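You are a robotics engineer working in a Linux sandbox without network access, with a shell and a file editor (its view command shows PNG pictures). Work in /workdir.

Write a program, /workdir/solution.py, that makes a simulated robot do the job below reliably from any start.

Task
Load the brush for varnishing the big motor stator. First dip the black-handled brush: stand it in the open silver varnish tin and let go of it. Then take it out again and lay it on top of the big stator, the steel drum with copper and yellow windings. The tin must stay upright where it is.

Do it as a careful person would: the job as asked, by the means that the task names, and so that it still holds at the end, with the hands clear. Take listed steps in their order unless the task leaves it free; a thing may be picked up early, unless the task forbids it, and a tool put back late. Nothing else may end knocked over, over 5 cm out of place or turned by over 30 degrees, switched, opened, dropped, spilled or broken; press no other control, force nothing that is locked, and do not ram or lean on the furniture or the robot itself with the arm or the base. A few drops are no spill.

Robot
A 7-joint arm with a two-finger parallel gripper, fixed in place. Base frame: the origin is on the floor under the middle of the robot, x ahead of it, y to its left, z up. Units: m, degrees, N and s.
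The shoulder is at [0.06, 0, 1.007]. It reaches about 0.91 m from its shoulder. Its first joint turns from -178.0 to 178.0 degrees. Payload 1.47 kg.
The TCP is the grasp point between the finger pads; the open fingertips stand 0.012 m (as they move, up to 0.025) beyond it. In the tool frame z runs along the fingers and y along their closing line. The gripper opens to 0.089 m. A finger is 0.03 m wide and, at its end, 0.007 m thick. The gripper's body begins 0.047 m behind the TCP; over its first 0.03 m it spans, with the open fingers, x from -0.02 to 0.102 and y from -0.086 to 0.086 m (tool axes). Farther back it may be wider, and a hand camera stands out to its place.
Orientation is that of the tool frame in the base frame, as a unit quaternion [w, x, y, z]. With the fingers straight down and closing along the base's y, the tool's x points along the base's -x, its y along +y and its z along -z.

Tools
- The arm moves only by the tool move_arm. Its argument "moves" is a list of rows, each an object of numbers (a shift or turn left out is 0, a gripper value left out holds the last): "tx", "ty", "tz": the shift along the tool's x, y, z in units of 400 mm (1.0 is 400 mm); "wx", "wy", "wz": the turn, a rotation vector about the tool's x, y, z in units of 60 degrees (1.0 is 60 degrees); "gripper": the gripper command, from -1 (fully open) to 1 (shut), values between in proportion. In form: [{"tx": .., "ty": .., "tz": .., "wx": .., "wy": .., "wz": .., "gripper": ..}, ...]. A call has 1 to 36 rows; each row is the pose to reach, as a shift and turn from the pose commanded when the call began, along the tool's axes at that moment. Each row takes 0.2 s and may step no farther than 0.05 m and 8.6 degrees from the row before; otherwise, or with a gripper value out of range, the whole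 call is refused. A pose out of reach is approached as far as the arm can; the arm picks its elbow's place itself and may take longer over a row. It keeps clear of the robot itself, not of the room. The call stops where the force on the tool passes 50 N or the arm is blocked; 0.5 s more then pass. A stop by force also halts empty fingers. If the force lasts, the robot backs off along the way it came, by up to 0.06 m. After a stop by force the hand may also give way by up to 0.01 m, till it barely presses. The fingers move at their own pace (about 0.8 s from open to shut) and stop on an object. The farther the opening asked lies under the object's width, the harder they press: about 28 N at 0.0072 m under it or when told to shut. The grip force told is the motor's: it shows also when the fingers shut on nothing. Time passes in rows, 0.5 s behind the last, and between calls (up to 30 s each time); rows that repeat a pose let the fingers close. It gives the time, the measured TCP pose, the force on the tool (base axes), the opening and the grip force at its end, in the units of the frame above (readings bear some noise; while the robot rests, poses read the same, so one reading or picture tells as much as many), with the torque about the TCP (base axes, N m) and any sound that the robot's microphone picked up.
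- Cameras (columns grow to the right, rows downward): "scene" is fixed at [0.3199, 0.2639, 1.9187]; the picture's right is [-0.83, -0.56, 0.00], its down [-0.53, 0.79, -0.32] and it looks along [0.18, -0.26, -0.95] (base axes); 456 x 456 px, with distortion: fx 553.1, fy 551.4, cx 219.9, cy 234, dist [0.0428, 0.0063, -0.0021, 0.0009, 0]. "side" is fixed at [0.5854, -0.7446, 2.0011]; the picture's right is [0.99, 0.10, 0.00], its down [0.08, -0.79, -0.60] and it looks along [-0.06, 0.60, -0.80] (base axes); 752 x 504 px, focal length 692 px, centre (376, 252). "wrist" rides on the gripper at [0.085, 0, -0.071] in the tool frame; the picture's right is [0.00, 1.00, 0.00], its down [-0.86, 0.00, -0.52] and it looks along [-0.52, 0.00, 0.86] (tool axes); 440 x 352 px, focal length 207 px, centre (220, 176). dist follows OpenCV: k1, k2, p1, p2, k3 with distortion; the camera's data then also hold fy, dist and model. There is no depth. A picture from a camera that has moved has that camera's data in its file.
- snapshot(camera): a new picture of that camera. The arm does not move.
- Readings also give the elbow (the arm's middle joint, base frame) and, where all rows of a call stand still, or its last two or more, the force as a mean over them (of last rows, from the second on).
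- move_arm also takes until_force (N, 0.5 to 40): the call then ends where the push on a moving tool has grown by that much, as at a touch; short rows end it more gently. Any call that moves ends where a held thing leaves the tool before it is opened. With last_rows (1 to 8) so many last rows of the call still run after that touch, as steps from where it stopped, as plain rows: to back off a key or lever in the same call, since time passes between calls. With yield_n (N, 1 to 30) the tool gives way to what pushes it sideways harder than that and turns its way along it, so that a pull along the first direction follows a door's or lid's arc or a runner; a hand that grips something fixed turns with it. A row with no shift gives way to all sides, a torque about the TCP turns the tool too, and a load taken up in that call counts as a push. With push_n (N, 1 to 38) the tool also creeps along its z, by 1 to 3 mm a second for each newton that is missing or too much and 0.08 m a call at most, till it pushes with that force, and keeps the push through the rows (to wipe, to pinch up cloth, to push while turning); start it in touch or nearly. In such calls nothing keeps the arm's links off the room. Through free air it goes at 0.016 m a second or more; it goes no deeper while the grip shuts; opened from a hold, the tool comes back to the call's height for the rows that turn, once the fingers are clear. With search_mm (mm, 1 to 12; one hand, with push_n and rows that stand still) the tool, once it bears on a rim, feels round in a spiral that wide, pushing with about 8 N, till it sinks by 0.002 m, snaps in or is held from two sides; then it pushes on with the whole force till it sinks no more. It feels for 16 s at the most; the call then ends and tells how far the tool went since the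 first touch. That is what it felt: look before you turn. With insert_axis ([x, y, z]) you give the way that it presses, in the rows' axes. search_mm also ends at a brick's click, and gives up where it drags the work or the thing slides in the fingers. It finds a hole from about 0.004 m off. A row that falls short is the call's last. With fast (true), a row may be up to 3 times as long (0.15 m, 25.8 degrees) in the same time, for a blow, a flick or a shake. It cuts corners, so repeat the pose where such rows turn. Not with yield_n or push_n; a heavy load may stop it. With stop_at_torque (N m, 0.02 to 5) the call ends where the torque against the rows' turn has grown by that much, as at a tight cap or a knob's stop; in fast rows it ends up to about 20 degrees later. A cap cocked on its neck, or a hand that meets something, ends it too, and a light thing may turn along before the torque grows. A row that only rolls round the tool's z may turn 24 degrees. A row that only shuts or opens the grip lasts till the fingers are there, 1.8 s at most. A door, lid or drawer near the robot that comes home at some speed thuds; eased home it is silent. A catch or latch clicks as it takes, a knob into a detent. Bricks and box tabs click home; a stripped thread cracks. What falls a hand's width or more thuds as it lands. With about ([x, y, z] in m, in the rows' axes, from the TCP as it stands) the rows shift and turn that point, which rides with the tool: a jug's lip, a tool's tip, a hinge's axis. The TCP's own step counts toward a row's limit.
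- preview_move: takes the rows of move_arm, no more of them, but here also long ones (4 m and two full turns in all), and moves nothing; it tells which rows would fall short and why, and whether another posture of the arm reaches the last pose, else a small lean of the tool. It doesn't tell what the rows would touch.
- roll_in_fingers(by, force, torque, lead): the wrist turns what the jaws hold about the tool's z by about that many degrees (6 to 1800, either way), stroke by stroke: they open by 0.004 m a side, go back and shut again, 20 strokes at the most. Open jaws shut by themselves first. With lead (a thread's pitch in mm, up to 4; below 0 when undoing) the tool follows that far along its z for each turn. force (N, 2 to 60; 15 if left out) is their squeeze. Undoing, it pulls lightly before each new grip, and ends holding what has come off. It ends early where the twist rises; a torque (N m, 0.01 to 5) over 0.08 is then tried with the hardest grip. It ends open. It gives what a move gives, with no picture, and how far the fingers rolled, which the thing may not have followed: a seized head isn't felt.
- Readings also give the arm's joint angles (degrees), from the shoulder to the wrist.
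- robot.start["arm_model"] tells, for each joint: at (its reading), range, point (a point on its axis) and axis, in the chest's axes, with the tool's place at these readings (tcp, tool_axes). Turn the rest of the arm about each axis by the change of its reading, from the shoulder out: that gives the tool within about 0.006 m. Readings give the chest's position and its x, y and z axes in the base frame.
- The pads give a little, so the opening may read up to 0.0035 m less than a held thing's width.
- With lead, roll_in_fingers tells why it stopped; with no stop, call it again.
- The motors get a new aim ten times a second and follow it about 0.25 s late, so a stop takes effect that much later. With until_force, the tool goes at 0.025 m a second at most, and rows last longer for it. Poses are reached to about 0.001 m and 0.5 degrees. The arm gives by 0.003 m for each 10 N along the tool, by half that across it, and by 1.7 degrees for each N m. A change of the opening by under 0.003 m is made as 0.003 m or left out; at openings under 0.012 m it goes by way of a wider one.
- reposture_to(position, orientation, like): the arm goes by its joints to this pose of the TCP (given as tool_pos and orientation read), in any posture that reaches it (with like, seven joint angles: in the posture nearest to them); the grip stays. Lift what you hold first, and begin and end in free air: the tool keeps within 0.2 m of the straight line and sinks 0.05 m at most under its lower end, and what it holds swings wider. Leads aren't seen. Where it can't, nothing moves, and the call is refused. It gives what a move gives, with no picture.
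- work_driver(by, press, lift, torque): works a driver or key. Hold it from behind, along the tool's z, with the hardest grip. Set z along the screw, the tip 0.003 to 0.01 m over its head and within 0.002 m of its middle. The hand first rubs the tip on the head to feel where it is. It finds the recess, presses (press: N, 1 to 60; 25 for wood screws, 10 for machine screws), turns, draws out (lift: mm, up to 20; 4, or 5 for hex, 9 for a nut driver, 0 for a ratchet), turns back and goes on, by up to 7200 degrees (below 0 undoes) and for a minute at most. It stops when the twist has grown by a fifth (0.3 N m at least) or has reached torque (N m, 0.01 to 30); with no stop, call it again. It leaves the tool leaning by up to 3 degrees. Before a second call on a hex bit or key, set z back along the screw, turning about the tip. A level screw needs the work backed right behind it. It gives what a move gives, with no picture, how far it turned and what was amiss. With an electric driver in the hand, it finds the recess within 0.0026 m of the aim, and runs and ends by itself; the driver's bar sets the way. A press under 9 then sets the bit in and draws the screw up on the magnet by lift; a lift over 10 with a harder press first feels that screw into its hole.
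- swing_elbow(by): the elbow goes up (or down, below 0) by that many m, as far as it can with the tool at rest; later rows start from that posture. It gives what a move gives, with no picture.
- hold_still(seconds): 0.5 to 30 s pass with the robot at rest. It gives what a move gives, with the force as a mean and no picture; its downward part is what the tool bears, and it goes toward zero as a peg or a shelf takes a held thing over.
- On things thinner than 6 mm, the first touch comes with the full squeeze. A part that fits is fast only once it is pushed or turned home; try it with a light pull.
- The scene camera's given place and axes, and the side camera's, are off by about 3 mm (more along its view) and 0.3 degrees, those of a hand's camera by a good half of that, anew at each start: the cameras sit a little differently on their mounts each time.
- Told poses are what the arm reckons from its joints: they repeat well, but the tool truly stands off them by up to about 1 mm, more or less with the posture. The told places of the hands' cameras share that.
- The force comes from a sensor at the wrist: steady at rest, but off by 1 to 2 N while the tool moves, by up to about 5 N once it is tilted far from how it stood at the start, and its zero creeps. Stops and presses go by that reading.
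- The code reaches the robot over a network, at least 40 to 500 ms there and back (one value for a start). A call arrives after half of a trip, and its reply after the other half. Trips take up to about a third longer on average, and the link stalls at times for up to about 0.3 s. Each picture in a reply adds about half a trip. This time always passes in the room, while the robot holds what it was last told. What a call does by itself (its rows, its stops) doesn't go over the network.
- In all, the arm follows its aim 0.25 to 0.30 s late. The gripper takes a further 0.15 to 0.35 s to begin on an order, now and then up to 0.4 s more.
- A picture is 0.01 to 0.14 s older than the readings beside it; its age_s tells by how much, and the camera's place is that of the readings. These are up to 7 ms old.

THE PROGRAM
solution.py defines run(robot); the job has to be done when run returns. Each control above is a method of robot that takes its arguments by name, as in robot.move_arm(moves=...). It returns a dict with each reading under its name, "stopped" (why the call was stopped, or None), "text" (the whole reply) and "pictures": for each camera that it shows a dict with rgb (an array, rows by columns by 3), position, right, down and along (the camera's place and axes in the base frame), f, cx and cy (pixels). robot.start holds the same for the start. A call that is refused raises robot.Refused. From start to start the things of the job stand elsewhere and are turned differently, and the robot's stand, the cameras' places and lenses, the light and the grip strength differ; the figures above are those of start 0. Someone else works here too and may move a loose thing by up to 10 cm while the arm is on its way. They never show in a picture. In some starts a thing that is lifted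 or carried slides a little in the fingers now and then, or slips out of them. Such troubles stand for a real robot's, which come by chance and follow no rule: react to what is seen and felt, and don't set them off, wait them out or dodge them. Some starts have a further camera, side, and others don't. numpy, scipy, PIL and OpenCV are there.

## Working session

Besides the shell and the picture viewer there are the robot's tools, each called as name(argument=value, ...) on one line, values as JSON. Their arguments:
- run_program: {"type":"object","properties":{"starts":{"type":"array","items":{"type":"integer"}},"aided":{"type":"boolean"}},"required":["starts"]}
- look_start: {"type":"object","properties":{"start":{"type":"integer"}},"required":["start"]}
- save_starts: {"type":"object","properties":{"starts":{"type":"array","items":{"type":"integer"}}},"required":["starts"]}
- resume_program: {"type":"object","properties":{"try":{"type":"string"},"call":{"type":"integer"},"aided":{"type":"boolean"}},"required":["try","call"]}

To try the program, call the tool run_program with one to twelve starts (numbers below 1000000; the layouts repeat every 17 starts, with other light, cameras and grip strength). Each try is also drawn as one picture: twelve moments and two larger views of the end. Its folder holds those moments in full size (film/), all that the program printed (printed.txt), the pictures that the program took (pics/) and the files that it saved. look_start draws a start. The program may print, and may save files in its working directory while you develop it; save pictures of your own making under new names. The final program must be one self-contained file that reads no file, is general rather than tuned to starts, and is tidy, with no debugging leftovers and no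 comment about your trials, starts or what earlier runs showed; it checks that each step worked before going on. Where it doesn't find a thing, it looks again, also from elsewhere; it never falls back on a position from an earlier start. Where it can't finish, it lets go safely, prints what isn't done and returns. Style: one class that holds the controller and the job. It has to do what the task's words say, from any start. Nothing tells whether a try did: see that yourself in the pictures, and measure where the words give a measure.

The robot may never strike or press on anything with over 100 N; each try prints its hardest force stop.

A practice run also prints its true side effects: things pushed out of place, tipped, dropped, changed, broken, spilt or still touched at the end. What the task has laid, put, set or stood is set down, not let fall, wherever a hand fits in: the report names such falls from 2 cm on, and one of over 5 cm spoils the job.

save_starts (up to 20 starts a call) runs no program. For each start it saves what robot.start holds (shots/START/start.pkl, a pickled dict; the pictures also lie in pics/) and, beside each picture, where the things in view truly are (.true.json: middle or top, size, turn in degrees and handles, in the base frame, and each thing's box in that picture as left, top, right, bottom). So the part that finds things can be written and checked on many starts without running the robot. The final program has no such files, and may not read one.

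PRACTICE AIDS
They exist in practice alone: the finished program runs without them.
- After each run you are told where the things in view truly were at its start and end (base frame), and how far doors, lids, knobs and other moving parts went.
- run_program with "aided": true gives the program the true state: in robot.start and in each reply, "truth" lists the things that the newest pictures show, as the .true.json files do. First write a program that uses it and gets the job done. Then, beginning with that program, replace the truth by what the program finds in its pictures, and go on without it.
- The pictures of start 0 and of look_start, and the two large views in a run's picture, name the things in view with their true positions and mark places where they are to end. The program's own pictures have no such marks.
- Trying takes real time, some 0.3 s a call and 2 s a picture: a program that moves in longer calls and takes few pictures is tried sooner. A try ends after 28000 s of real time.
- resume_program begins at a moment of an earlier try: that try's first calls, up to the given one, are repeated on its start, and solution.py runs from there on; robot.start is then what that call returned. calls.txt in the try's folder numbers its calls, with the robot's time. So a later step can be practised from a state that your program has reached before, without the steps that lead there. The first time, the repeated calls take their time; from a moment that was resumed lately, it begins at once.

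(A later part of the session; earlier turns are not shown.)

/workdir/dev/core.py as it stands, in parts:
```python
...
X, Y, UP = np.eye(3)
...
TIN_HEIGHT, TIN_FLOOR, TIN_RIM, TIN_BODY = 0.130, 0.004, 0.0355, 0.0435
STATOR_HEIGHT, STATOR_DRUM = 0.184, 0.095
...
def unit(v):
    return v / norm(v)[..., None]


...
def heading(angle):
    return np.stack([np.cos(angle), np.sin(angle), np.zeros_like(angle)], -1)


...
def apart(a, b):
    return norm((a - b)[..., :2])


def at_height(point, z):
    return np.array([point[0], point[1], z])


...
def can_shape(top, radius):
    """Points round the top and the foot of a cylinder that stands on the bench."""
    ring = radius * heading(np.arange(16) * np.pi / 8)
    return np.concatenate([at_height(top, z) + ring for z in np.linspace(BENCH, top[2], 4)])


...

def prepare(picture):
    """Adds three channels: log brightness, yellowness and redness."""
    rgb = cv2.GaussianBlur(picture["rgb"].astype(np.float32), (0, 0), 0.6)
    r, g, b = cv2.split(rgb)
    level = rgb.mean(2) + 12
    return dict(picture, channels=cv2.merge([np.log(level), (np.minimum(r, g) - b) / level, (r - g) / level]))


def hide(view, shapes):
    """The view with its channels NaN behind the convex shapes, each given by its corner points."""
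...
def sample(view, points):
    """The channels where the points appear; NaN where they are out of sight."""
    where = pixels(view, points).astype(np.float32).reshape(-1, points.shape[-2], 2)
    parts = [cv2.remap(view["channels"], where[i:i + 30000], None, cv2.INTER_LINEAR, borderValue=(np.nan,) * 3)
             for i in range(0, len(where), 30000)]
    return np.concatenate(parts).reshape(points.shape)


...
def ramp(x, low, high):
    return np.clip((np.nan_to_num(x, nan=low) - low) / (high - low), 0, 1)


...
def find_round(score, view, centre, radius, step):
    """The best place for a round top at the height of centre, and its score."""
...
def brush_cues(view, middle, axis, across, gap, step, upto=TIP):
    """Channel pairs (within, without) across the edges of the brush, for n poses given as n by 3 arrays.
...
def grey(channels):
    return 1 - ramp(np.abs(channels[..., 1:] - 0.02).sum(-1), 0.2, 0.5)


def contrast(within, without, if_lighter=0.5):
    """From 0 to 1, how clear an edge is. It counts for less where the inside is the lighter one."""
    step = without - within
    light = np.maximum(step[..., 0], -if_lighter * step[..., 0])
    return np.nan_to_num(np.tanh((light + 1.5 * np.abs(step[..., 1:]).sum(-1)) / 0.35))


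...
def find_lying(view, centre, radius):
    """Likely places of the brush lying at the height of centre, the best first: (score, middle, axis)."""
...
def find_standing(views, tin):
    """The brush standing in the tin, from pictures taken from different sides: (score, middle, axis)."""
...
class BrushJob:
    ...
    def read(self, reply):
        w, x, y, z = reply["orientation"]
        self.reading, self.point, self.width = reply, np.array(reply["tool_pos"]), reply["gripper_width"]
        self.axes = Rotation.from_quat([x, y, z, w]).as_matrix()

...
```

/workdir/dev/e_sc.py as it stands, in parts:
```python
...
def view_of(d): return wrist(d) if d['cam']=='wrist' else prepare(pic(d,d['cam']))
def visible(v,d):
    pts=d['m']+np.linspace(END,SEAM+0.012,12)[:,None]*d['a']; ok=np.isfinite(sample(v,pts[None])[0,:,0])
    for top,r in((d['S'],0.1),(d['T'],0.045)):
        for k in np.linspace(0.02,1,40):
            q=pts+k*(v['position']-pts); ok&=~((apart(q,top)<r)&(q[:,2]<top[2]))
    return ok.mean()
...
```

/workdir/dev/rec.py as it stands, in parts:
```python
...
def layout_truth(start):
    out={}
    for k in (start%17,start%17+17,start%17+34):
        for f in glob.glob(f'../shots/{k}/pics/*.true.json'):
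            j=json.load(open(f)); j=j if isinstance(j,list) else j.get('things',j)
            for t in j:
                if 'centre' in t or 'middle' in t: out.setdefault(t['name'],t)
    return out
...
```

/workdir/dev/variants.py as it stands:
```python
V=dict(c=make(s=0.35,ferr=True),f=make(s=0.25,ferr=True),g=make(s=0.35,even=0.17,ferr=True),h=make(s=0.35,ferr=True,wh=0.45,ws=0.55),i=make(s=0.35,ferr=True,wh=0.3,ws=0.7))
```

View /workdir/dev/s311.png

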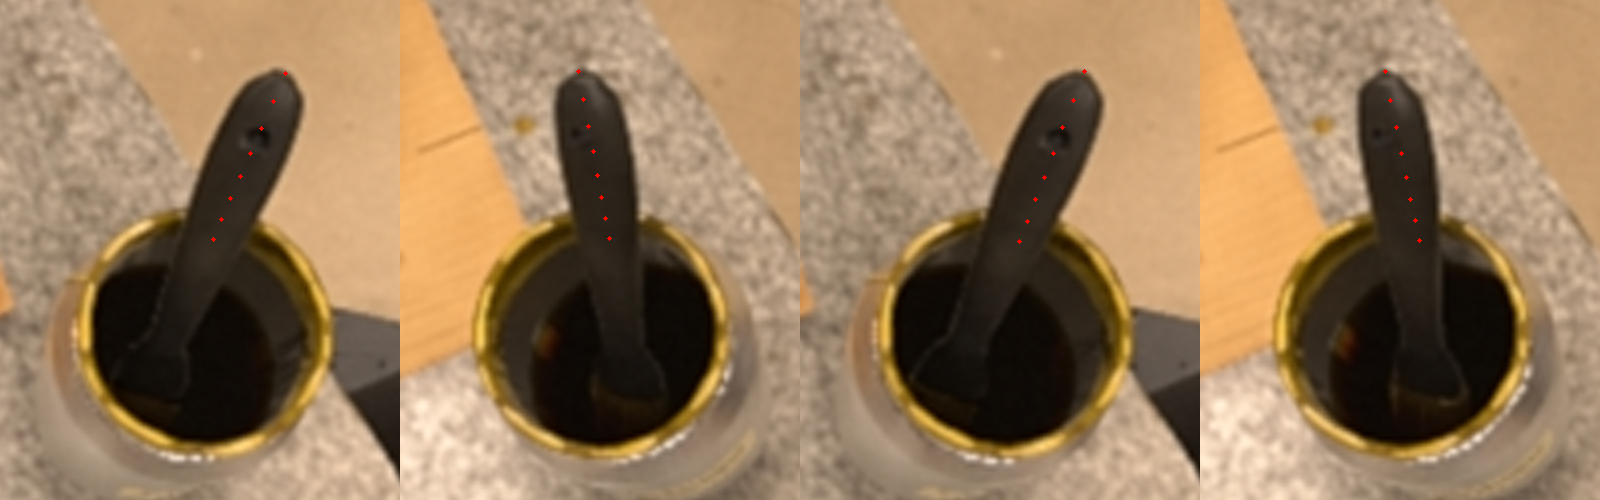

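```bash
cd /workdir/dev; cat e_stand.py; cat rec.py; cat > e_st2.py <<'E'
import json,sys,glob,numpy as np,cv2,re
from PIL import Image
from core import *
from multiprocessing import Pool
def load(f):
    v={k:(np.array(x) if isinstance(x,list) else x) for k,x in json.load(open(f[:-4]+'.json')).items()}
    v['rgb']=np.array(Image.open(f).convert('RGB')); return prepare(v)
def pair(d):
    fs=sorted(glob.glob(d+'/pics/*.png'))
    if 'start311' in d: return [d+'/pics/051_wrist.png',d+'/pics/053_wrist.png']
    last=max(k for k,f in enumerate(fs) if 'wrist' not in f)
    return fs[last+1:last+3]
def tin_of(vs):
    tin=at_height(vs[0]['position'],0.98)
    for v in vs:
        t,val=find_round(tin_score,v,tin,0.13,0.003)
        if val>0.28: tin=t
    return tin,val
def one(d):
    vs=[load(f) for f in pair(d)]
    tin,tv=tin_of(vs)
    val,m,a=find_standing(vs,tin)
    s=f'{d[8:]} tin {tv:.2f} val {val:.2f}'
    for v in vs:
        ac=unit(np.cross(a,UP))
        fl,end=brush_cues(v,m[None],a[None],ac[None],0.003,0.004,upto=-0.022)[:2]
        light=fl[0][...,0]
        s+=f' | con {contrast(*fl).mean():.2f} grey {grey(fl[0]).mean():.2f} even {(1-ramp(np.abs(light-light.mean()),0.22,0.66)).mean():.2f} end {contrast(*end).mean():.2f} col {fl[0].mean((0,1,2)).round(2)}'
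    return s
if __name__=='__main__':
    ds=sorted(glob.glob('../runs/02[012]_*'))
    for s in Pool(4).map(one,ds): print(s)
E
python e_st2.py
```

```text
from rec import *
import core_v2, multiprocessing as mp
def work(run):
    R=load(run); out=[]; S=[e for e in R if e['name']=='snapshot' and 'spot_standing' in e['stack'] and 'wrist' in e['pics']]; seen=set()
    for a,b in zip(S[::2],S[1::2]):
        t=b['truth'].get('varnish brush'); tin=R[min(R.index(b) if 0 else b['n']+1,len(R)-1)]['tin']
        key=None if t is None else tuple(t['centre'])
        if key in seen and key: continue
        seen.add(key); views=[wrist(a),wrist(b)]; new=find_standing(views,tin); old=core_v2.find_standing(views,tin)
        inside=True if t is None else apart(np.array(t['centre']),tin)<0.03 and t['centre'][2]<0.97
        err=[np.nan]*2 if t is None else [1000*apart(np.array(t['centre']),r[1]) for r in(old,new)]
        out.append((run,b['n'],inside,old[0],new[0],*err,1000*apart(old[1]+GRIP*old[2],new[1]+GRIP*new[2])))
    return out
if __name__=='__main__':
    with mp.Pool() as P: O=sum(P.map(work,runs('013','014','015','017')),[])
    pickle.dump(O,open('stand.pkl','wb'))
    T=np.array([o[3:] for o in O if o[2]]); F=np.array([o[3:] for o in O if not o[2]])
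    print(len(T),'true old/new/errs\n',np.nanpercentile(T,[0,5,50,95,100],axis=0).round(2).T); print(len(F),'false\n',np.percentile(F[:,:2],[50,90,100],axis=0).round(2).T)
    print([(o[0],o[1],*np.round(o[3:],2).tolist()) for o in O if (o[2] and (o[4]<0.6 or o[7]>3)) or (not o[2] and o[4]>0.5)])
import pickle, numpy as np, cv2, importlib, core
from core import *
np.set_printoptions(precision=4, suppress=True, linewidth=200)
def load(run):
    r=pickle.load(open(f'../runs/{run}/rec.pkl','rb'))
    return r
def pic(e,cam='wrist'):
    p=dict(e['pics'][cam]); p['rgb']=cv2.imdecode(p['rgb'],1); 
    for k in('position','right','down','along'): p[k]=np.array(p[k])
    return p
def sheet(ims,cols,out,scale=1):
    ims=[cv2.resize(i,None,fx=scale,fy=scale,interpolation=cv2.INTER_CUBIC) if scale!=1 else i for i in ims]
    h=max(i.shape[0] for i in ims); w=max(i.shape[1] for i in ims); rows=-(-len(ims)//cols)
    S=np.zeros((rows*h,cols*w,3),np.uint8)
    for k,i in enumerate(ims): S[k//cols*h:k//cols*h+i.shape[0],k%cols*w:k%cols*w+i.shape[1]]=i
    cv2.imwrite(out,S[...,::-1])
def label(im,t):
    im=im.copy(); cv2.putText(im,t,(3,14),0,0.45,(255,0,0),1); return im
import glob, json
def layout_truth(start):
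    out={}
    for k in (start%17,start%17+17,start%17+34):
        for f in glob.glob(f'../shots/{k}/pics/*.true.json'):
            j=json.load(open(f)); j=j if isinstance(j,list) else j.get('things',j)
            for t in j:
                if 'centre' in t or 'middle' in t: out.setdefault(t['name'],t)
    return out
def runs(*pre):
    return [d[8:] for p in pre for d in sorted(glob.glob(f'../runs/{p}_*')) if glob.glob(d+'/rec.pkl')]
def wrist(e):
    body = np.array([(x, y, -0.0465) for x in (0.0255, -0.03) for y in (-0.07, 0.07)])
    return hide(prepare(pic(e)),[e['p']+s@e['R'].T for s in finger_shapes(e['w'])+[body]])
020_start200 tin 0.58 val 0.81 | con 0.99 grey 0.85 even 0.99 end 1.00 col [3.96 0.14 0.13] | con 1.00 grey 0.91 even 0.98 end 0.99 col [3.97 0.14 0.12]
020_start201 tin 0.64 val 0.96 | con 0.99 grey 1.00 even 1.00 end 1.00 col [4.04 0.11 0.06] | con 0.98 grey 1.00 even 0.97 end 1.00 col [4.08 0.11 0.06]
020_start202 tin 0.56 val 0.95 | con 0.98 grey 1.00 even 0.99 end 1.00 col [4.09 0.11 0.03] | con 0.99 grey 1.00 even 0.98 end 1.00 col [4.04 0.12 0.04]
020_start203 tin 0.57 val 0.85 | con 0.99 grey 0.88 even 0.99 end 0.99 col [3.98 0.15 0.11] | con 1.00 grey 0.88 even 0.96 end 1.00 col [3.94 0.16 0.12]
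020_start204 tin 0.60 val 0.85 | con 0.99 grey 0.89 even 0.99 end 1.00 col [4.04 0.17 0.1 ] | con 0.99 grey 0.92 even 0.99 end 0.98 col [4.13 0.16 0.1 ]
020_start205 tin 0.53 val 0.97 | con 1.00 grey 1.00 even 0.99 end 0.99 col [4.1  0.09 0.06] | con 0.99 grey 1.00 even 0.98 end 0.96 col [4.11 0.09 0.05]
020_start206 tin 0.59 val 0.96 | con 0.99 grey 1.00 even 0.98 end 0.99 col [3.96 0.1  0.03] | con 1.00 grey 1.00 even 0.97 end 1.00 col [4.13 0.1  0.03]
020_start207 tin 0.59 val 0.88 | con 1.00 grey 0.91 even 0.99 end 0.99 col [4.05 0.17 0.09] | con 0.99 grey 0.93 even 0.97 end 0.97 col [4.1  0.17 0.08]
020_start208 tin 0.59 val 0.97 | con 1.00 grey 1.00 even 1.00 end 0.99 col [4.16 0.11 0.07] | con 0.99 grey 1.00 even 0.98 end 0.96 col [4.08 0.11 0.08]
021_start209 tin 0.62 val 0.96 | con 1.00 grey 0.98 even 0.99 end 0.99 col [4.16 0.11 0.08] | con 0.99 grey 0.99 even 0.99 end 0.96 col [4.03 0.12 0.09]
021_start210 tin 0.58 val 0.87 | con 1.00 grey 0.89 even 0.99 end 1.00 col [3.96 0.16 0.11] | con 0.98 grey 0.86 even 0.97 end 0.99 col [4.02 0.16 0.11]
021_start211 tin 0.56 val 0.93 | con 0.99 grey 0.93 even 0.99 end 0.98 col [4.04 0.14 0.11] | con 1.00 grey 0.95 even 0.98 end 0.99 col [4.13 0.13 0.11]
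021_start212 tin 0.56 val 0.94 | con 0.99 grey 1.00 even 0.99 end 1.00 col [3.92 0.12 0.08] | con 0.99 grey 1.00 even 0.98 end 0.99 col [3.95 0.13 0.07]
021_start213 tin 0.58 val 0.95 | con 0.99 grey 0.98 even 0.98 end 1.00 col [3.98 0.14 0.03] | con 1.00 grey 1.00 even 0.97 end 1.00 col [4.25 0.12 0.03]
021_start214 tin 0.64 val 0.97 | con 0.99 grey 1.00 even 0.99 end 1.00 col [3.9  0.11 0.03] | con 0.99 grey 1.00 even 0.97 end 0.99 col [4.08 0.1  0.03]
021_start215 tin 0.56 val 0.96 | con 0.99 grey 1.00 even 0.98 end 1.00 col [3.92 0.08 0.04] | con 0.99 grey 1.00 even 0.98 end 0.98 col [3.94 0.07 0.04]
021_start216 tin 0.56 val 0.96 | con 1.00 grey 1.00 even 0.99 end 1.00 col [ 4.12  0.08 -0.01] | con 0.99 grey 1.00 even 0.98 end 1.00 col [ 3.97  0.09 -0.01]
022_start190872 tin 0.54 val 0.87 | con 0.98 grey 0.90 even 0.98 end 0.99 col [3.83 0.17 0.08] | con 0.99 grey 0.92 even 0.98 end 0.99 col [3.86 0.17 0.08]
022_start245561 tin 0.54 val 0.71 | con 0.99 grey 0.66 even 0.98 end 0.99 col [3.79 0.2  0.14] | con 0.99 grey 0.65 even 0.97 end 0.99 col [3.78 0.21 0.14]
022_start311 tin 0.56 val 0.62 | con 0.99 grey 0.57 even 0.98 end 1.00 col [4.   0.19 0.18] | con 1.00 grey 0.51 even 0.95 end 0.98 col [3.92 0.2  0.18]
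022_start333901 tin 0.58 val 0.97 | con 1.00 grey 1.00 even 0.99 end 0.99 col [4.1  0.07 0.03] | con 0.99 grey 1.00 even 0.98 end 0.97 col [4.06 0.08 0.03]
022_start412788 tin 0.56 val 0.90 | con 0.98 grey 0.93 even 0.99 end 1.00 col [4.01 0.14 0.08] | con 0.99 grey 0.99 even 0.97 end 0.98 col [4.09 0.12 0.07]
022_start4729 tin 0.60 val 0.97 | con 1.00 grey 1.00 even 1.00 end 0.99 col [4.1  0.12 0.05] | con 0.99 grey 1.00 even 0.99 end 0.94 col [4.06 0.11 0.05]
022_start58213 tin 0.51 val 0.92 | con 1.00 grey 1.00 even 0.97 end 1.00 col [3.95 0.09 0.02] | con 0.97 grey 1.00 even 0.97 end 0.99 col [3.87 0.1  0.02]
022_start650432 tin 0.51 val 0.92 | con 1.00 grey 0.95 even 0.99 end 1.00 col [4.19 0.15 0.1 ] | con 0.99 grey 0.93 even 0.98 end 0.99 col [4.02 0.16 0.09]
022_start67001 tin 0.61 val 0.95 | con 1.00 grey 1.00 even 0.98 end 1.00 col [4.18 0.12 0.04] | con 1.00 grey 1.00 even 0.95 end 0.97 col [4.07 0.12 0.04]
022_start71234 tin 0.57 val 0.97 | con 0.99 grey 1.00 even 0.99 end 0.99 col [4.42 0.1  0.05] | con 0.99 grey 1.00 even 0.98 end 0.97 col [4.17 0.1  0.06]
022_start83457 tin 0.56 val 0.95 | con 1.00 grey 1.00 even 0.98 end 1.00 col [3.95 0.12 0.04] | con 0.99 grey 1.00 even 0.96 end 1.00 col [3.87 0.12 0.04]
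022_start918273 tin 0.56 val 0.83 | con 0.99 grey 0.79 even 0.99 end 0.99 col [4.01 0.21 0.09] | con 0.99 grey 0.87 even 0.98 end 0.97 col [4.07 0.18 0.09]
```

```bash
cd /workdir/dev; cat e_sc.py | head -70; echo ------; cat e_var.py | head -60; ls ../shots | wc -l; ls ../shots/0/pics; python - <<'E'
import json
j=json.load(open('../shots/0/pics/000_scene.true.json'))
print(type(j), [t for t in (j if isinstance(j,list) else j['things']) if t['name']=='varnish brush'])
E
```

```text
from rec import *
import sys
D=pickle.load(open('data.pkl','rb')); C=pickle.load(open('cand.pkl','rb'))
def view_of(d): return wrist(d) if d['cam']=='wrist' else prepare(pic(d,d['cam']))
def visible(v,d):
    pts=d['m']+np.linspace(END,SEAM+0.012,12)[:,None]*d['a']; ok=np.isfinite(sample(v,pts[None])[0,:,0])
    for top,r in((d['S'],0.1),(d['T'],0.045)):
        for k in np.linspace(0.02,1,40):
            q=pts+k*(v['position']-pts); ok&=~((apart(q,top)<r)&(q[:,2]<top[2]))
    return ok.mean()
def is_true(d,m,a): return apart(m,d['m'])<0.02 and a@d['a']>0.97 and abs(m[2]-d['m'][2])<0.02
def near_true(d,v,m,a):
    u,w=pixels(v,np.array([m,d['m']])); return norm(u-w)*pixel_size(v,d['m'])<0.06 and abs(a@d['a'])>0.8
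if __name__=='__main__':
    import collections; T=collections.defaultdict(list); F=collections.defaultdict(list); low=[]
    for k,(d,c) in enumerate(zip(D,C)):
        v=view_of(d); cam=d['cam'] if d['cam']!='wrist' else 'close' if d['p'][2]-d['m'][2]<0.1 else 'wrist'
        t=max([s for l,s,m,a in c if is_true(d,m,a)],default=0)
        if visible(v,d)==1 and d['kind'] in('bench','stator','ontin'):
            T[d['kind'],cam].append(t)
            if t<0.27 and d['cam']=='wrist': low.append((k,t))
        for lvl in('bench','stator','ontin'):
            f=[s for l,s,m,a in c if l==lvl and not near_true(d,v,m,a)]
            if f: F[lvl,cam].append(max(f))
    for k in sorted(T): print(k,len(T[k]),'true',np.percentile(T[k],[0,5,15,30,50,90]).round(2),'false',np.percentile(F.get(k,[0]),[50,90,98,100]).round(2))
    ims=[]
    for k,t in low[::max(1,len(low)//18)][:18]:
        d=D[k]; v=view_of(d); u=pixels(v,(d['m']+0.02*d['a'])[None])[0].astype(int); im=cv2.copyMakeBorder(v['rgb'],110,110,110,110,0)
        ims.append(label(im[max(u[1],0):max(u[1],0)+220,max(u[0],0):max(u[0],0)+220],f'{k} {t:.2f}'))
    print(len(low)); sheet(ims,6,'o.png')
------
from e_sc import *
import collections, multiprocessing as mp
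nn=np.nan_to_num
def cues(view,places,height,gap,step):
    middle,angle=np.c_[places[:,:2],np.full(len(places),height)],places[:,2]
    return brush_cues(view,middle,heading(angle),heading(angle+np.pi/2),gap,step)
def dif(i,o,s): return np.tanh(np.abs(o-i)@np.array([1,1.5,1.5],np.float32)/s)
def edge(i,o,s,back):
    d=o-i; l=np.maximum(d[...,0],-back*d[...,0]); return np.tanh((l+1.5*np.abs(d[...,1:]).sum(-1))/s)
def make(s=0.5,back=0.5,even=0.25,wh=0.3,ws=0.6,ferr=False):
    def f(view,places,height,gap,step):
        handle,end,seam,head=cues(view,places,height,gap,step)
        inner=handle[0][...,0]; 
        level=np.nansum(inner,(1,2),keepdims=True)/np.maximum(np.isfinite(inner).sum((1,2),keepdims=True),1)
        same=1-ramp(np.abs(inner-level),even,3*even)
        sides=nn(edge(*handle,s,back)*grey(handle[0])*same)
        outline=0.4*(sides.min(1)+sides.mean(1)).mean(1)+0.2*nn(edge(*end,s,back)).mean(1)
        h=nn(ramp(head[0][...,1],0.08,0.25)*(0.4+0.6*dif(*head,s)) if ferr else pale_head(*head)).mean((1,2))
        return outline*(1-wh-ws+ws*nn(brass_begins(*seam)).mean(1)+wh*h)
    return f
def old(view,places,height,gap,step): return lying_score(view,places,height,gap,step,differs if height>1 else darker)
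exec(open('variants.py').read())
def refined(f,v,m,a):
    h=m[2]; place=np.array([m[0],m[1],azimuth(a)]); fine=max(0.0012,1.3*pixel_size(v,m))
    place,_=climb(lambda p:f(v,p,h,max(0.002,fine),0.005),place,[0.0015,0.0015,0.015],2)
    place,_=climb(lambda p:f(v,p,h,fine,0.004),place,[0.0007,0.0007,0.007],2)
    return f(v,place[None],h,max(0.003,fine),0.004)[0],place
def work(k):
    cv2.setNumThreads(1); d,c=D[k],C[k]; v=view_of(d); cam=d['cam'] if d['cam']!='wrist' else 'close' if d['p'][2]-d['m'][2]<0.1 else 'wrist'
    out=[]; tr=[(m,a) for l,s,m,a in c if is_true(d,m,a)]
    if visible(v,d)==1 and d['kind'] in('bench','stator','ontin') and (tr or cam in('wrist','close')):
        m,a=tr[0] if tr else (at_height(d['m'],{'bench':0.856,'stator':1.04,'ontin':0.986}[d['kind']]),d['a'])
        r=[refined(f,v,m,a) for f in V.values()]
        out.append(('T',d['kind'],cam,k,[x[0] for x in r],[(at_height(x[1],0)-at_height(d['m'],0))@np.c_[d['a'],np.cross(UP,d['a'])] for x in r]))
    for lvl in('bench','stator','ontin'):
        fs=[(m,a) for l,s,m,a in c if l==lvl and not near_true(d,v,m,a) and s>0.08 and (lvl=='bench')==(apart(m,d['S'])>0.095 and (lvl!='ontin' or apart(m,d['T'])>0.0435))][:2]
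        if fs and k%2==0: out.append(('F',lvl,cam,k,np.max([[refined(f,v,m,a)[0] for f in V.values()] for m,a in fs],0),None))
    return out
if __name__=='__main__':
    with mp.Pool() as P: O=sum(P.map(work,range(len(D)),chunksize=8),[])
    pickle.dump(O,open('var.pkl','wb'))
    for i,name in enumerate(V):
        print('==',name)
        for kind,cams in(('bench',('close',)),('bench',('wrist',)),('bench',('scene','side')),('stator',('close','wrist')),('ontin',('wrist',))):
            t=[o[4][i] for o in O if o[:2]==('T',kind) and o[2] in cams]; f=[o[4][i] for o in O if o[:2]==('F',kind) and o[2] in cams] or [0]
            e=np.abs([o[5][i] for o in O if o[:2]==('T',kind) and o[2] in cams])*1000
            print(' ',kind,cams[0],'T',np.percentile(t,[0,5,15,50]).round(2),'F',np.percentile(f,[50,90,98,100]).round(2),'err',np.percentile(e,95,axis=0).round(1))
57
000_scene.json
000_scene.png
000_scene.true.json
000_side.json
000_side.png
000_side.true.json
000_wrist.json
000_wrist.png
000_wrist.true.json
<class 'dict'> [{'name': 'varnish brush', 'centre': [0.61, -0.207, 0.856], 'size': [0.151, 0.027, 0.012], 'yaw': -7.0, 'tilt': 4, 'foot_top_z': [0.849, 0.863], 'box': [201, 120, 260, 168]}]
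```

save_starts(starts=[311,245561,400,401,402,403,404,405,406,407,408,409,410,411,412,413,414,415,416,417])

```text
shots/311: start.pkl, pics/000_scene.true.json, pics/000_wrist.true.json, pics/000_side.true.json
shots/245561: start.pkl, pics/000_scene.true.json, pics/000_wrist.true.json, pics/000_side.true.json
shots/400: start.pkl, pics/000_scene.true.json, pics/000_wrist.true.json, pics/000_side.true.json
shots/401: start.pkl, pics/000_scene.true.json, pics/000_wrist.true.json, pics/000_side.true.json
shots/402: start.pkl, pics/000_scene.true.json, pics/000_wrist.true.json, pics/000_side.true.json
shots/403: start.pkl, pics/000_scene.true.json, pics/000_wrist.true.json, pics/000_side.true.json
shots/404: start.pkl, pics/000_scene.true.json, pics/000_wrist.true.json, pics/000_side.true.json
shots/405: start.pkl, pics/000_scene.true.json, pics/000_wrist.true.json, pics/000_side.true.json
shots/406: start.pkl, pics/000_scene.true.json, pics/000_wrist.true.json, pics/000_side.true.json
shots/407: start.pkl, pics/000_scene.true.json, pics/000_wrist.true.json, pics/000_side.true.json
shots/408: start.pkl, pics/000_scene.true.json, pics/000_wrist.true.json, pics/000_side.true.json
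shots/409: start.pkl, pics/000_scene.true.json, pics/000_wrist.true.json, pics/000_side.true.json
shots/410: start.pkl, pics/000_scene.true.json, pics/000_wrist.true.json, pics/000_side.true.json
shots/411: start.pkl, pics/000_scene.true.json, pics/000_wrist.true.json, pics/000_side.true.json
shots/412: start.pkl, pics/000_scene.true.json, pics/000_wrist.true.json, pics/000_side.true.json
shots/413: start.pkl, pics/000_scene.true.json, pics/000_wrist.true.json, pics/000_side.true.json
shots/414: start.pkl, pics/000_scene.true.json, pics/000_wrist.true.json, pics/000_side.true.json
shots/415: start.pkl, pics/000_scene.true.json, pics/000_wrist.true.json, pics/000_side.true.json
shots/416: start.pkl, pics/000_scene.true.json, pics/000_wrist.true.json, pics/000_side.true.json
shots/417: start.pkl, pics/000_scene.true.json, pics/000_wrist.true.json, pics/000_side.true.json
```

save_starts(starts=[418,419,420,421,422,423,424,425,426,427,428,429,430,431,432,433,434,435,436,437])

```text
shots/418: start.pkl, pics/000_scene.true.json, pics/000_wrist.true.json, pics/000_side.true.json
shots/419: start.pkl, pics/000_scene.true.json, pics/000_wrist.true.json, pics/000_side.true.json
shots/420: start.pkl, pics/000_scene.true.json, pics/000_wrist.true.json, pics/000_side.true.json
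shots/421: start.pkl, pics/000_scene.true.json, pics/000_wrist.true.json, pics/000_side.true.json
shots/422: start.pkl, pics/000_scene.true.json, pics/000_wrist.true.json, pics/000_side.true.json
shots/423: start.pkl, pics/000_scene.true.json, pics/000_wrist.true.json, pics/000_side.true.json
shots/424: start.pkl, pics/000_scene.true.json, pics/000_wrist.true.json, pics/000_side.true.json
shots/425: start.pkl, pics/000_scene.true.json, pics/000_wrist.true.json, pics/000_side.true.json
shots/426: start.pkl, pics/000_scene.true.json, pics/000_wrist.true.json, pics/000_side.true.json
shots/427: start.pkl, pics/000_scene.true.json, pics/000_wrist.true.json, pics/000_side.true.json
shots/428: start.pkl, pics/000_scene.true.json, pics/000_wrist.true.json, pics/000_side.true.json
shots/429: start.pkl, pics/000_scene.true.json, pics/000_wrist.true.json, pics/000_side.true.json
shots/430: start.pkl, pics/000_scene.true.json, pics/000_wrist.true.json, pics/000_side.true.json
shots/431: start.pkl, pics/000_scene.true.json, pics/000_wrist.true.json, pics/000_side.true.json
shots/432: start.pkl, pics/000_scene.true.json, pics/000_wrist.true.json, pics/000_side.true.json
shots/433: start.pkl, pics/000_scene.true.json, pics/000_wrist.true.json, pics/000_side.true.json
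shots/434: start.pkl, pics/000_scene.true.json, pics/000_wrist.true.json, pics/000_side.true.json
shots/435: start.pkl, pics/000_scene.true.json, pics/000_wrist.true.json, pics/000_side.true.json
shots/436: start.pkl, pics/000_scene.true.json, pics/000_wrist.true.json, pics/000_side.true.json
shots/437: start.pkl, pics/000_scene.true.json, pics/000_wrist.true.json, pics/000_side.true.json
```

save_starts(starts=[438,439,440,441,442,443,444,445,446,447,448,449,450,451,452,453,454,455,456,457])

```text
shots/438: start.pkl, pics/000_scene.true.json, pics/000_wrist.true.json, pics/000_side.true.json
shots/439: start.pkl, pics/000_scene.true.json, pics/000_wrist.true.json, pics/000_side.true.json
shots/440: start.pkl, pics/000_scene.true.json, pics/000_wrist.true.json, pics/000_side.true.json
shots/441: start.pkl, pics/000_scene.true.json, pics/000_wrist.true.json, pics/000_side.true.json
shots/442: start.pkl, pics/000_scene.true.json, pics/000_wrist.true.json, pics/000_side.true.json
shots/443: start.pkl, pics/000_scene.true.json, pics/000_wrist.true.json, pics/000_side.true.json
shots/444: start.pkl, pics/000_scene.true.json, pics/000_wrist.true.json, pics/000_side.true.json
shots/445: start.pkl, pics/000_scene.true.json, pics/000_wrist.true.json, pics/000_side.true.json
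shots/446: start.pkl, pics/000_scene.true.json, pics/000_wrist.true.json, pics/000_side.true.json
shots/447: start.pkl, pics/000_scene.true.json, pics/000_wrist.true.json, pics/000_side.true.json
shots/448: start.pkl, pics/000_scene.true.json, pics/000_wrist.true.json, pics/000_side.true.json
shots/449: start.pkl, pics/000_scene.true.json, pics/000_wrist.true.json, pics/000_side.true.json
shots/450: start.pkl, pics/000_scene.true.json, pics/000_wrist.true.json, pics/000_side.true.json
shots/451: start.pkl, pics/000_scene.true.json, pics/000_wrist.true.json, pics/000_side.true.json
shots/452: start.pkl, pics/000_scene.true.json, pics/000_wrist.true.json, pics/000_side.true.json
shots/453: start.pkl, pics/000_scene.true.json, pics/000_wrist.true.json, pics/000_side.true.json
shots/454: start.pkl, pics/000_scene.true.json, pics/000_wrist.true.json, pics/000_side.true.json
shots/455: start.pkl, pics/000_scene.true.json, pics/000_wrist.true.json, pics/000_side.true.json
shots/456: start.pkl, pics/000_scene.true.json, pics/000_wrist.true.json, pics/000_side.true.json
shots/457: start.pkl, pics/000_scene.true.json, pics/000_wrist.true.json, pics/000_side.true.json
```

save_starts(starts=[458,459,460,461,462,463,464,465,466,467,468,469,470,471,472,473,474,475,476,477])

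```text
shots/458: start.pkl, pics/000_scene.true.json, pics/000_wrist.true.json, pics/000_side.true.json
shots/459: start.pkl, pics/000_scene.true.json, pics/000_wrist.true.json, pics/000_side.true.json
shots/460: start.pkl, pics/000_scene.true.json, pics/000_wrist.true.json, pics/000_side.true.json
shots/461: start.pkl, pics/000_scene.true.json, pics/000_wrist.true.json, pics/000_side.true.json
shots/462: start.pkl, pics/000_scene.true.json, pics/000_wrist.true.json, pics/000_side.true.json
shots/463: start.pkl, pics/000_scene.true.json, pics/000_wrist.true.json, pics/000_side.true.json
shots/464: start.pkl, pics/000_scene.true.json, pics/000_wrist.true.json, pics/000_side.true.json
shots/465: start.pkl, pics/000_scene.true.json, pics/000_wrist.true.json, pics/000_side.true.json
shots/466: start.pkl, pics/000_scene.true.json, pics/000_wrist.true.json, pics/000_side.true.json
shots/467: start.pkl, pics/000_scene.true.json, pics/000_wrist.true.json, pics/000_side.true.json
shots/468: start.pkl, pics/000_scene.true.json, pics/000_wrist.true.json, pics/000_side.true.json
shots/469: start.pkl, pics/000_scene.true.json, pics/000_wrist.true.json, pics/000_side.true.json
shots/470: start.pkl, pics/000_scene.true.json, pics/000_wrist.true.json, pics/000_side.true.json
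shots/471: start.pkl, pics/000_scene.true.json, pics/000_wrist.true.json, pics/000_side.true.json
shots/472: start.pkl, pics/000_scene.true.json, pics/000_wrist.true.json, pics/000_side.true.json
shots/473: start.pkl, pics/000_scene.true.json, pics/000_wrist.true.json, pics/000_side.true.json
shots/474: start.pkl, pics/000_scene.true.json, pics/000_wrist.true.json, pics/000_side.true.json
shots/475: start.pkl, pics/000_scene.true.json, pics/000_wrist.true.json, pics/000_side.true.json
shots/476: start.pkl, pics/000_scene.true.json, pics/000_wrist.true.json, pics/000_side.true.json
shots/477: start.pkl, pics/000_scene.true.json, pics/000_wrist.true.json, pics/000_side.true.json
```

save_starts(starts=[478,479,480,481,482,483,484,485,486,487,488,489,490,491,492,493,494,495,496,497])

```text
shots/478: start.pkl, pics/000_scene.true.json, pics/000_wrist.true.json, pics/000_side.true.json
shots/479: start.pkl, pics/000_scene.true.json, pics/000_wrist.true.json, pics/000_side.true.json
shots/480: start.pkl, pics/000_scene.true.json, pics/000_wrist.true.json, pics/000_side.true.json
shots/481: start.pkl, pics/000_scene.true.json, pics/000_wrist.true.json, pics/000_side.true.json
shots/482: start.pkl, pics/000_scene.true.json, pics/000_wrist.true.json, pics/000_side.true.json
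shots/483: start.pkl, pics/000_scene.true.json, pics/000_wrist.true.json, pics/000_side.true.json
shots/484: start.pkl, pics/000_scene.true.json, pics/000_wrist.true.json, pics/000_side.true.json
shots/485: start.pkl, pics/000_scene.true.json, pics/000_wrist.true.json, pics/000_side.true.json
shots/486: start.pkl, pics/000_scene.true.json, pics/000_wrist.true.json, pics/000_side.true.json
shots/487: start.pkl, pics/000_scene.true.json, pics/000_wrist.true.json, pics/000_side.true.json
shots/488: start.pkl, pics/000_scene.true.json, pics/000_wrist.true.json, pics/000_side.true.json
shots/489: start.pkl, pics/000_scene.true.json, pics/000_wrist.true.json, pics/000_side.true.json
shots/490: start.pkl, pics/000_scene.true.json, pics/000_wrist.true.json, pics/000_side.true.json
shots/491: start.pkl, pics/000_scene.true.json, pics/000_wrist.true.json, pics/000_side.true.json
shots/492: start.pkl, pics/000_scene.true.json, pics/000_wrist.true.json, pics/000_side.true.json
shots/493: start.pkl, pics/000_scene.true.json, pics/000_wrist.true.json, pics/000_side.true.json
shots/494: start.pkl, pics/000_scene.true.json, pics/000_wrist.true.json, pics/000_side.true.json
shots/495: start.pkl, pics/000_scene.true.json, pics/000_wrist.true.json, pics/000_side.true.json
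shots/496: start.pkl, pics/000_scene.true.json, pics/000_wrist.true.json, pics/000_side.true.json
shots/497: start.pkl, pics/000_scene.true.json, pics/000_wrist.true.json, pics/000_side.true.json
```

```bash
cd /workdir/dev; cat > e_wb.py <<'E'
from e_sc import *
import collections
def cool(rgb,lo,hi):
    p=cv2.resize(rgb,None,fx=0.125,fy=0.125,interpolation=cv2.INTER_AREA).reshape(-1,3).astype(np.float32)
    p=p[(p.max(1)<245)&(p.mean(1)>25)]
    c=p/p.mean(1,keepdims=True); w=c[:,0]-c[:,2]; a,b=np.percentile(w,[lo,hi])
    return np.median(c[(w>=a)&(w<=b)],0)
EST={'none':lambda r:np.ones(3),'c5-35':lambda r:cool(r,5,35),'c5-25':lambda r:cool(r,5,25),'c10-50':lambda r:cool(r,10,50),'c0-100':lambda r:cool(r,0,100),'c0-15':lambda r:cool(r,0,15),'c0-50':lambda r:cool(r,0,50)}
if __name__=='__main__':
    O=collections.defaultdict(list)
    for d in D:
        v=view_of(d)
        if d['kind'] not in('bench','stator') or visible(v,d)<1: continue
        cam=d['cam'] if d['cam']!='wrist' else 'close' if d['p'][2]-d['m'][2]<0.1 else 'wrist'
        pts=(d['m']+np.linspace(-0.055,-0.02,8)[:,None]*d['a'])[None]
        for k,f in EST.items():
            g=f(v['rgb']); c=np.median(sample(prepare(dict(v,rgb=v['rgb']/g)),pts)[0],0)
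            O[cam,d['kind'],k].append([*c[1:],*g])
    for k in sorted(O):
        a=np.array(O[k]); print(k,len(a),'mean',a[:,:2].mean(0).round(3),'sd',a[:,:2].std(0).round(3),'cast',a[:,2:].mean(0).round(3))
E
python e_wb.py
```

```text
('close', 'bench', 'c0-100') 35 mean [-0.177 -0.062] sd [0.064 0.021] cast [1.12  1.018 0.862]
('close', 'bench', 'c0-15') 35 mean [-0.023 -0.008] sd [0.025 0.012] cast [1.037 1.008 0.955]
('close', 'bench', 'c0-50') 35 mean [-0.062 -0.023] sd [0.028 0.011] cast [1.059 1.011 0.931]
('close', 'bench', 'c10-50') 35 mean [-0.072 -0.027] sd [0.029 0.011] cast [1.065 1.012 0.924]
('close', 'bench', 'c5-25') 35 mean [-0.043 -0.016] sd [0.027 0.012] cast [1.048 1.01  0.942]
('close', 'bench', 'c5-35') 35 mean [-0.053 -0.019] sd [0.027 0.011] cast [1.053 1.01  0.936]
('close', 'bench', 'none') 35 mean [0.03  0.016] sd [0.039 0.03 ] cast [1. 1. 1.]
('close', 'stator', 'c0-100') 15 mean [-0.058 -0.024] sd [0.028 0.01 ] cast [1.1   1.011 0.889]
('close', 'stator', 'c0-15') 15 mean [0.017 0.016] sd [0.009 0.008] cast [1.047 1.009 0.943]
('close', 'stator', 'c0-50') 15 mean [-0.013 -0.004] sd [0.016 0.007] cast [1.073 1.01  0.918]
('close', 'stator', 'c10-50') 15 mean [-0.02  -0.008] sd [0.019 0.007] cast [1.077 1.009 0.913]
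('close', 'stator', 'c5-25') 15 mean [0.003 0.002] sd [0.015 0.007] cast [1.063 1.008 0.93 ]
('close', 'stator', 'c5-35') 15 mean [-0.006 -0.002] sd [0.016 0.007] cast [1.069 1.009 0.924]
('close', 'stator', 'none') 15 mean [0.07  0.048] sd [0.03  0.038] cast [1. 1. 1.]
('scene', 'bench', 'c0-100') 84 mean [-0.11 -0.04] sd [0.072 0.029] cast [1.098 1.018 0.885]
('scene', 'bench', 'c0-15') 84 mean [0.038 0.021] sd [0.036 0.028] cast [1.008 1.005 0.985]
('scene', 'bench', 'c0-50') 84 mean [-0.024 -0.009] sd [0.046 0.026] cast [1.05  1.011 0.937]
('scene', 'bench', 'c10-50') 84 mean [-0.041 -0.015] sd [0.048 0.026] cast [1.06  1.013 0.926]
('scene', 'bench', 'c5-25') 84 mean [0.014 0.009] sd [0.04  0.027] cast [1.025 1.008 0.964]
('scene', 'bench', 'c5-35') 84 mean [-0.006  0.   ] sd [0.043 0.026] cast [1.038 1.01  0.949]
('scene', 'bench', 'none') 84 mean [0.044 0.024] sd [0.059 0.054] cast [1. 1. 1.]
('scene', 'stator', 'c0-100') 24 mean [-0.127 -0.043] sd [0.108 0.046] cast [1.103 1.019 0.882]
('scene', 'stator', 'c0-15') 24 mean [0.026 0.02 ] sd [0.058 0.04 ] cast [1.013 1.006 0.979]
('scene', 'stator', 'c0-50') 24 mean [-0.047 -0.012] sd [0.086 0.044] cast [1.056 1.012 0.928]
('scene', 'stator', 'c10-50') 24 mean [-0.065 -0.02 ] sd [0.089 0.043] cast [1.067 1.014 0.917]
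('scene', 'stator', 'c5-25') 24 mean [-0.003  0.008] sd [0.073 0.043] cast [1.03  1.009 0.959]
('scene', 'stator', 'c5-35') 24 mean [-0.025 -0.002] sd [0.08  0.043] cast [1.043 1.011 0.943]
('scene', 'stator', 'none') 24 mean [0.05  0.026] sd [0.057 0.047] cast [1. 1. 1.]
('side', 'bench', 'c0-100') 41 mean [-0.104 -0.042] sd [0.056 0.017] cast [1.11  1.018 0.873]
('side', 'bench', 'c0-15') 41 mean [0.042 0.018] sd [0.022 0.012] cast [1.02  1.006 0.974]
('side', 'bench', 'c0-50') 41 mean [-0.021 -0.012] sd [0.04  0.017] cast [1.062 1.012 0.925]
('side', 'bench', 'c10-50') 41 mean [-0.037 -0.018] sd [0.04  0.016] cast [1.072 1.013 0.914]
('side', 'bench', 'c5-25') 41 mean [0.019 0.006] sd [0.028 0.014] cast [1.037 1.009 0.953]
('side', 'bench', 'c5-35') 41 mean [-0.001 -0.003] sd [0.036 0.016] cast [1.05  1.01  0.938]
('side', 'bench', 'none') 41 mean [0.067 0.031] sd [0.042 0.037] cast [1. 1. 1.]
('side', 'stator', 'c0-100') 24 mean [-0.134 -0.048] sd [0.08  0.024] cast [1.146 1.007 0.846]
('side', 'stator', 'c0-15') 24 mean [0.032 0.018] sd [0.023 0.01 ] cast [1.047 0.997 0.957]
('side', 'stator', 'c0-50') 24 mean [-0.025 -0.01 ] sd [0.032 0.011] cast [1.086 1.002 0.91 ]
('side', 'stator', 'c10-50') 24 mean [-0.043 -0.017] sd [0.034 0.011] cast [1.097 1.003 0.899]
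('side', 'stator', 'c5-25') 24 mean [0.013 0.007] sd [0.023 0.008] cast [1.062 0.999 0.938]
('side', 'stator', 'c5-35') 24 mean [-0.004 -0.001] sd [0.029 0.01 ] cast [1.073 1.    0.924]
('side', 'stator', 'none') 24 mean [0.066 0.062] sd [0.024 0.05 ] cast [1. 1. 1.]
('wrist', 'bench', 'c0-100') 140 mean [-0.111 -0.042] sd [0.061 0.019] cast [1.091 1.017 0.892]
('wrist', 'bench', 'c0-15') 140 mean [0.012 0.007] sd [0.028 0.014] cast [1.019 1.008 0.973]
('wrist', 'bench', 'c0-50') 140 mean [-0.04  -0.016] sd [0.027 0.012] cast [1.052 1.013 0.935]
('wrist', 'bench', 'c10-50') 140 mean [-0.052 -0.021] sd [0.03  0.012] cast [1.059 1.014 0.928]
('wrist', 'bench', 'c5-25') 140 mean [-0.015 -0.005] sd [0.026 0.012] cast [1.037 1.011 0.952]
('wrist', 'bench', 'c5-35') 140 mean [-0.028 -0.011] sd [0.026 0.012] cast [1.045 1.012 0.943]
('wrist', 'bench', 'none') 140 mean [0.04  0.017] sd [0.039 0.032] cast [1. 1. 1.]
('wrist', 'stator', 'c0-100') 54 mean [-0.059 -0.025] sd [0.011 0.006] cast [1.095 1.012 0.894]
('wrist', 'stator', 'c0-15') 54 mean [0.021 0.015] sd [0.016 0.01 ] cast [1.04  1.007 0.95 ]
('wrist', 'stator', 'c0-50') 54 mean [-0.023 -0.01 ] sd [0.013 0.006] cast [1.074 1.01  0.916]
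('wrist', 'stator', 'c10-50') 54 mean [-0.032 -0.014] sd [0.013 0.006] cast [1.079 1.011 0.91 ]
('wrist', 'stator', 'c5-25') 54 mean [-0.001 -0.001] sd [0.012 0.007] cast [1.06  1.008 0.931]
('wrist', 'stator', 'c5-35') 54 mean [-0.013 -0.006] sd [0.013 0.006] cast [1.068 1.01  0.923]
('wrist', 'stator', 'none') 54 mean [0.068 0.043] sd [0.029 0.035] cast [1. 1. 1.]
```

```bash
cd /workdir/dev; cp core.py core_v3.py; python - <<'E'
s=open('head.py').read()
old='''def prepare(picture):
    """Adds three channels: log brightness, yellowness and redness."""
    rgb = cv2.GaussianBlur(picture["rgb"].astype(np.float32), (0, 0), 0.6)
'''
new='''def colour_cast(rgb):
    """The tint of the least warm parts of a picture. Nearly all things here are grey or warmer than grey."""
    patches = cv2.resize(rgb, None, fx=0.125, fy=0.125, interpolation=cv2.INTER_AREA).reshape(-1, 3) + 1
    tints = patches / patches.mean(1, keepdims=True)
    ill_lit = (patches.max(1) > 245) | (patches.mean(1) < 25)
    return np.median(tints[np.argsort(tints[:, 0] - tints[:, 2] + 9 * ill_lit)[:len(tints) // 7]], 0)


def prepare(picture):
    """Adds three channels, free of the colour cast: log brightness, yellowness and redness."""
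    rgb = cv2.GaussianBlur(picture["rgb"].astype(np.float32), (0, 0), 0.6)
    rgb /= colour_cast(rgb)
'''
assert old in s
open('head.py','w').write(s.replace(old,new))
E
cat head.py job.py > core.py
cat > e_cast.py <<'E'
from rec import *
from PIL import Image
for d in sorted(glob.glob('../runs/02[012]_*'))[::3]+['../runs/022_start311']:
    s=d[8:]
    for cam in('wrist','scene','side'):
        c=np.array([colour_cast(np.array(Image.open(f).convert('RGB')).astype(np.float32)) for f in sorted(glob.glob(d+f'/pics/*{cam}.png'))])
        w=c[:,0]-c[:,2]; s+=f' | {cam} {len(c)} {np.percentile(w,[0,10,50,90,100]).round(2)}'
    print(s)
E
python e_cast.py; python e_st2.py | cut -c1-100 | awk '{print $1,$3,$5,$10}' | column -c 200
```

```text
020_start200 | wrist 19 [0.11 0.12 0.17 0.19 0.23] | scene 6 [0.1 0.1 0.1 0.1 0.1] | side 3 [-0. -0. -0. -0. -0.]
020_start203 | wrist 18 [0.11 0.11 0.14 0.18 0.2 ] | scene 6 [0.1  0.11 0.11 0.11 0.11] | side 3 [0.13 0.13 0.14 0.14 0.14]
020_start206 | wrist 18 [-0.04 -0.03  0.01  0.03  0.03] | scene 6 [0.   0.01 0.02 0.02 0.02] | side 3 [0.02 0.02 0.02 0.03 0.03]
021_start209 | wrist 18 [0.05 0.06 0.11 0.14 0.15] | scene 6 [-0.    0.    0.04  0.04  0.04] | side 3 [-0.02 -0.02 -0.01 -0.01 -0.01]
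021_start212 | wrist 18 [0.03 0.04 0.08 0.1  0.12] | scene 6 [0.06 0.06 0.08 0.08 0.08] | side 3 [0.03 0.03 0.03 0.04 0.04]
021_start215 | wrist 18 [-0.07 -0.06  0.    0.02  0.03] | scene 6 [0.01 0.01 0.03 0.03 0.03] | side 3 [0.04 0.04 0.04 0.04 0.04]
022_start245561 | wrist 19 [0.2  0.2  0.25 0.27 0.31] | scene 6 [0.07 0.07 0.09 0.09 0.09] | side 3 [0.11 0.11 0.11 0.12 0.12]
022_start412788 | wrist 18 [0.05 0.05 0.11 0.13 0.13] | scene 6 [0.07 0.07 0.08 0.08 0.08] | side 3 [0.09 0.09 0.09 0.1  0.1 ]
022_start650432 | wrist 17 [0.1  0.11 0.15 0.16 0.16] | scene 6 [0.08 0.08 0.11 0.11 0.11] | side 3 [0.18 0.18 0.18 0.19 0.2 ]
022_start83457 | wrist 18 [-0.02 -0.02  0.04  0.07  0.07] | scene 6 [0.04 0.05 0.08 0.08 0.08] | side 3 [-0.02 -0.02 -0.02 -0.02 -0.01]
022_start311 | wrist 56 [0.11 0.22 0.23 0.26 0.3 ] | scene 41 [0.15 0.16 0.16 0.17 0.17] | side 38 [0.15 0.15 0.16 0.16 0.16]bash: column: command not found
```

```bash
cd /workdir/dev; cat > e_shots.py <<'E'
from rec import *
import core_v3, multiprocessing as mp, os
LT={k:layout_truth(k) for k in range(17)}
def work(d):
    cv2.setNumThreads(1)
    st=int(d.split('/')[-1]); s=pickle.load(open(d+'/start.pkl','rb')); out=[]
    for cam in('scene','side'):
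        if cam not in s['pictures']: continue
        j=json.load(open(f'{d}/pics/000_{cam}.true.json')); j=j['things']; vis={t['name']:t for t in j}
        T=LT[st%17]; S=at_height(T['large motor stator']['centre'],1.034); N=at_height(T['varnish tin']['centre'],0.98); B=T['varnish brush']; m=np.array(B['centre']); a=heading(np.radians(B['yaw']))
        p={k:(np.array(v) if isinstance(v,list) else v) for k,v in s['pictures'][cam].items()}
        row=[st,cam,colour_cast(p['rgb'].astype(np.float32))]
        for M in(core_v3,core):
            v=M.prepare(p); r={}
            for name,sc,top in(('stator',M.stator_score,S),('tin',M.tin_score,N)):
                t,val=M.find_round(sc,v,at_height([0.25,0],top[2]),0.7,0.005); r[name]=(val,apart(t,top))
            f=M.find_lying(M.hide(v,[can_shape(S,STATOR_DRUM),can_shape(N,TIN_BODY)]),at_height(S,0.856),0.55)
            tr=[apart(x[1],m)<0.02 and x[2]@a>0.97 for x in f]
            r['brush']=(max([x[0] for x,t in zip(f,tr) if t],default=0),max([x[0] for x in f if apart(x[1],m)>0.06],default=0))
            row.append(r)
        row.append(set(vis)); out.append(row)
    return out
if __name__=='__main__':
    with mp.Pool() as P: O=sum(P.map(work,sorted(glob.glob('../shots/*'))),[])
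    pickle.dump(O,open('shots_eval.pkl','wb'))
    for cam in('scene','side'):
        R=[o for o in O if o[1]==cam]; c=np.array([o[2] for o in R]); print(cam,len(R),'warmth',np.percentile(c[:,0]-c[:,2],[0,5,50,95,100]).round(2),'green',np.percentile(c[:,1],[0,50,100]).round(2))
        for k,ver in((3,'old'),(4,'new')):
            for n in('stator','tin'):
                x=np.array([o[k][n] for o in R]); ok=x[:,1]<0.02
                print(' ',ver,n,ok.sum(),np.percentile(x[ok,0],[0,5,15,50]).round(2),'false max',x[~ok,0].max(initial=0).round(2))
            x=np.array([o[k]['brush'] for o in R]); print(' ',ver,'brush',np.percentile(x[:,0],[0,5,15,30,50]).round(2),(x[:,0]>0.33).sum(),'false',np.percentile(x[:,1],[50,90,100]).round(2),(x[:,1]>0.33).sum())
E
nproc; time python e_shots.py
```

```text
2
Still running in the background as job /tmp/bash_jobs.1000/2775629f6a7d (pid 6871).
```

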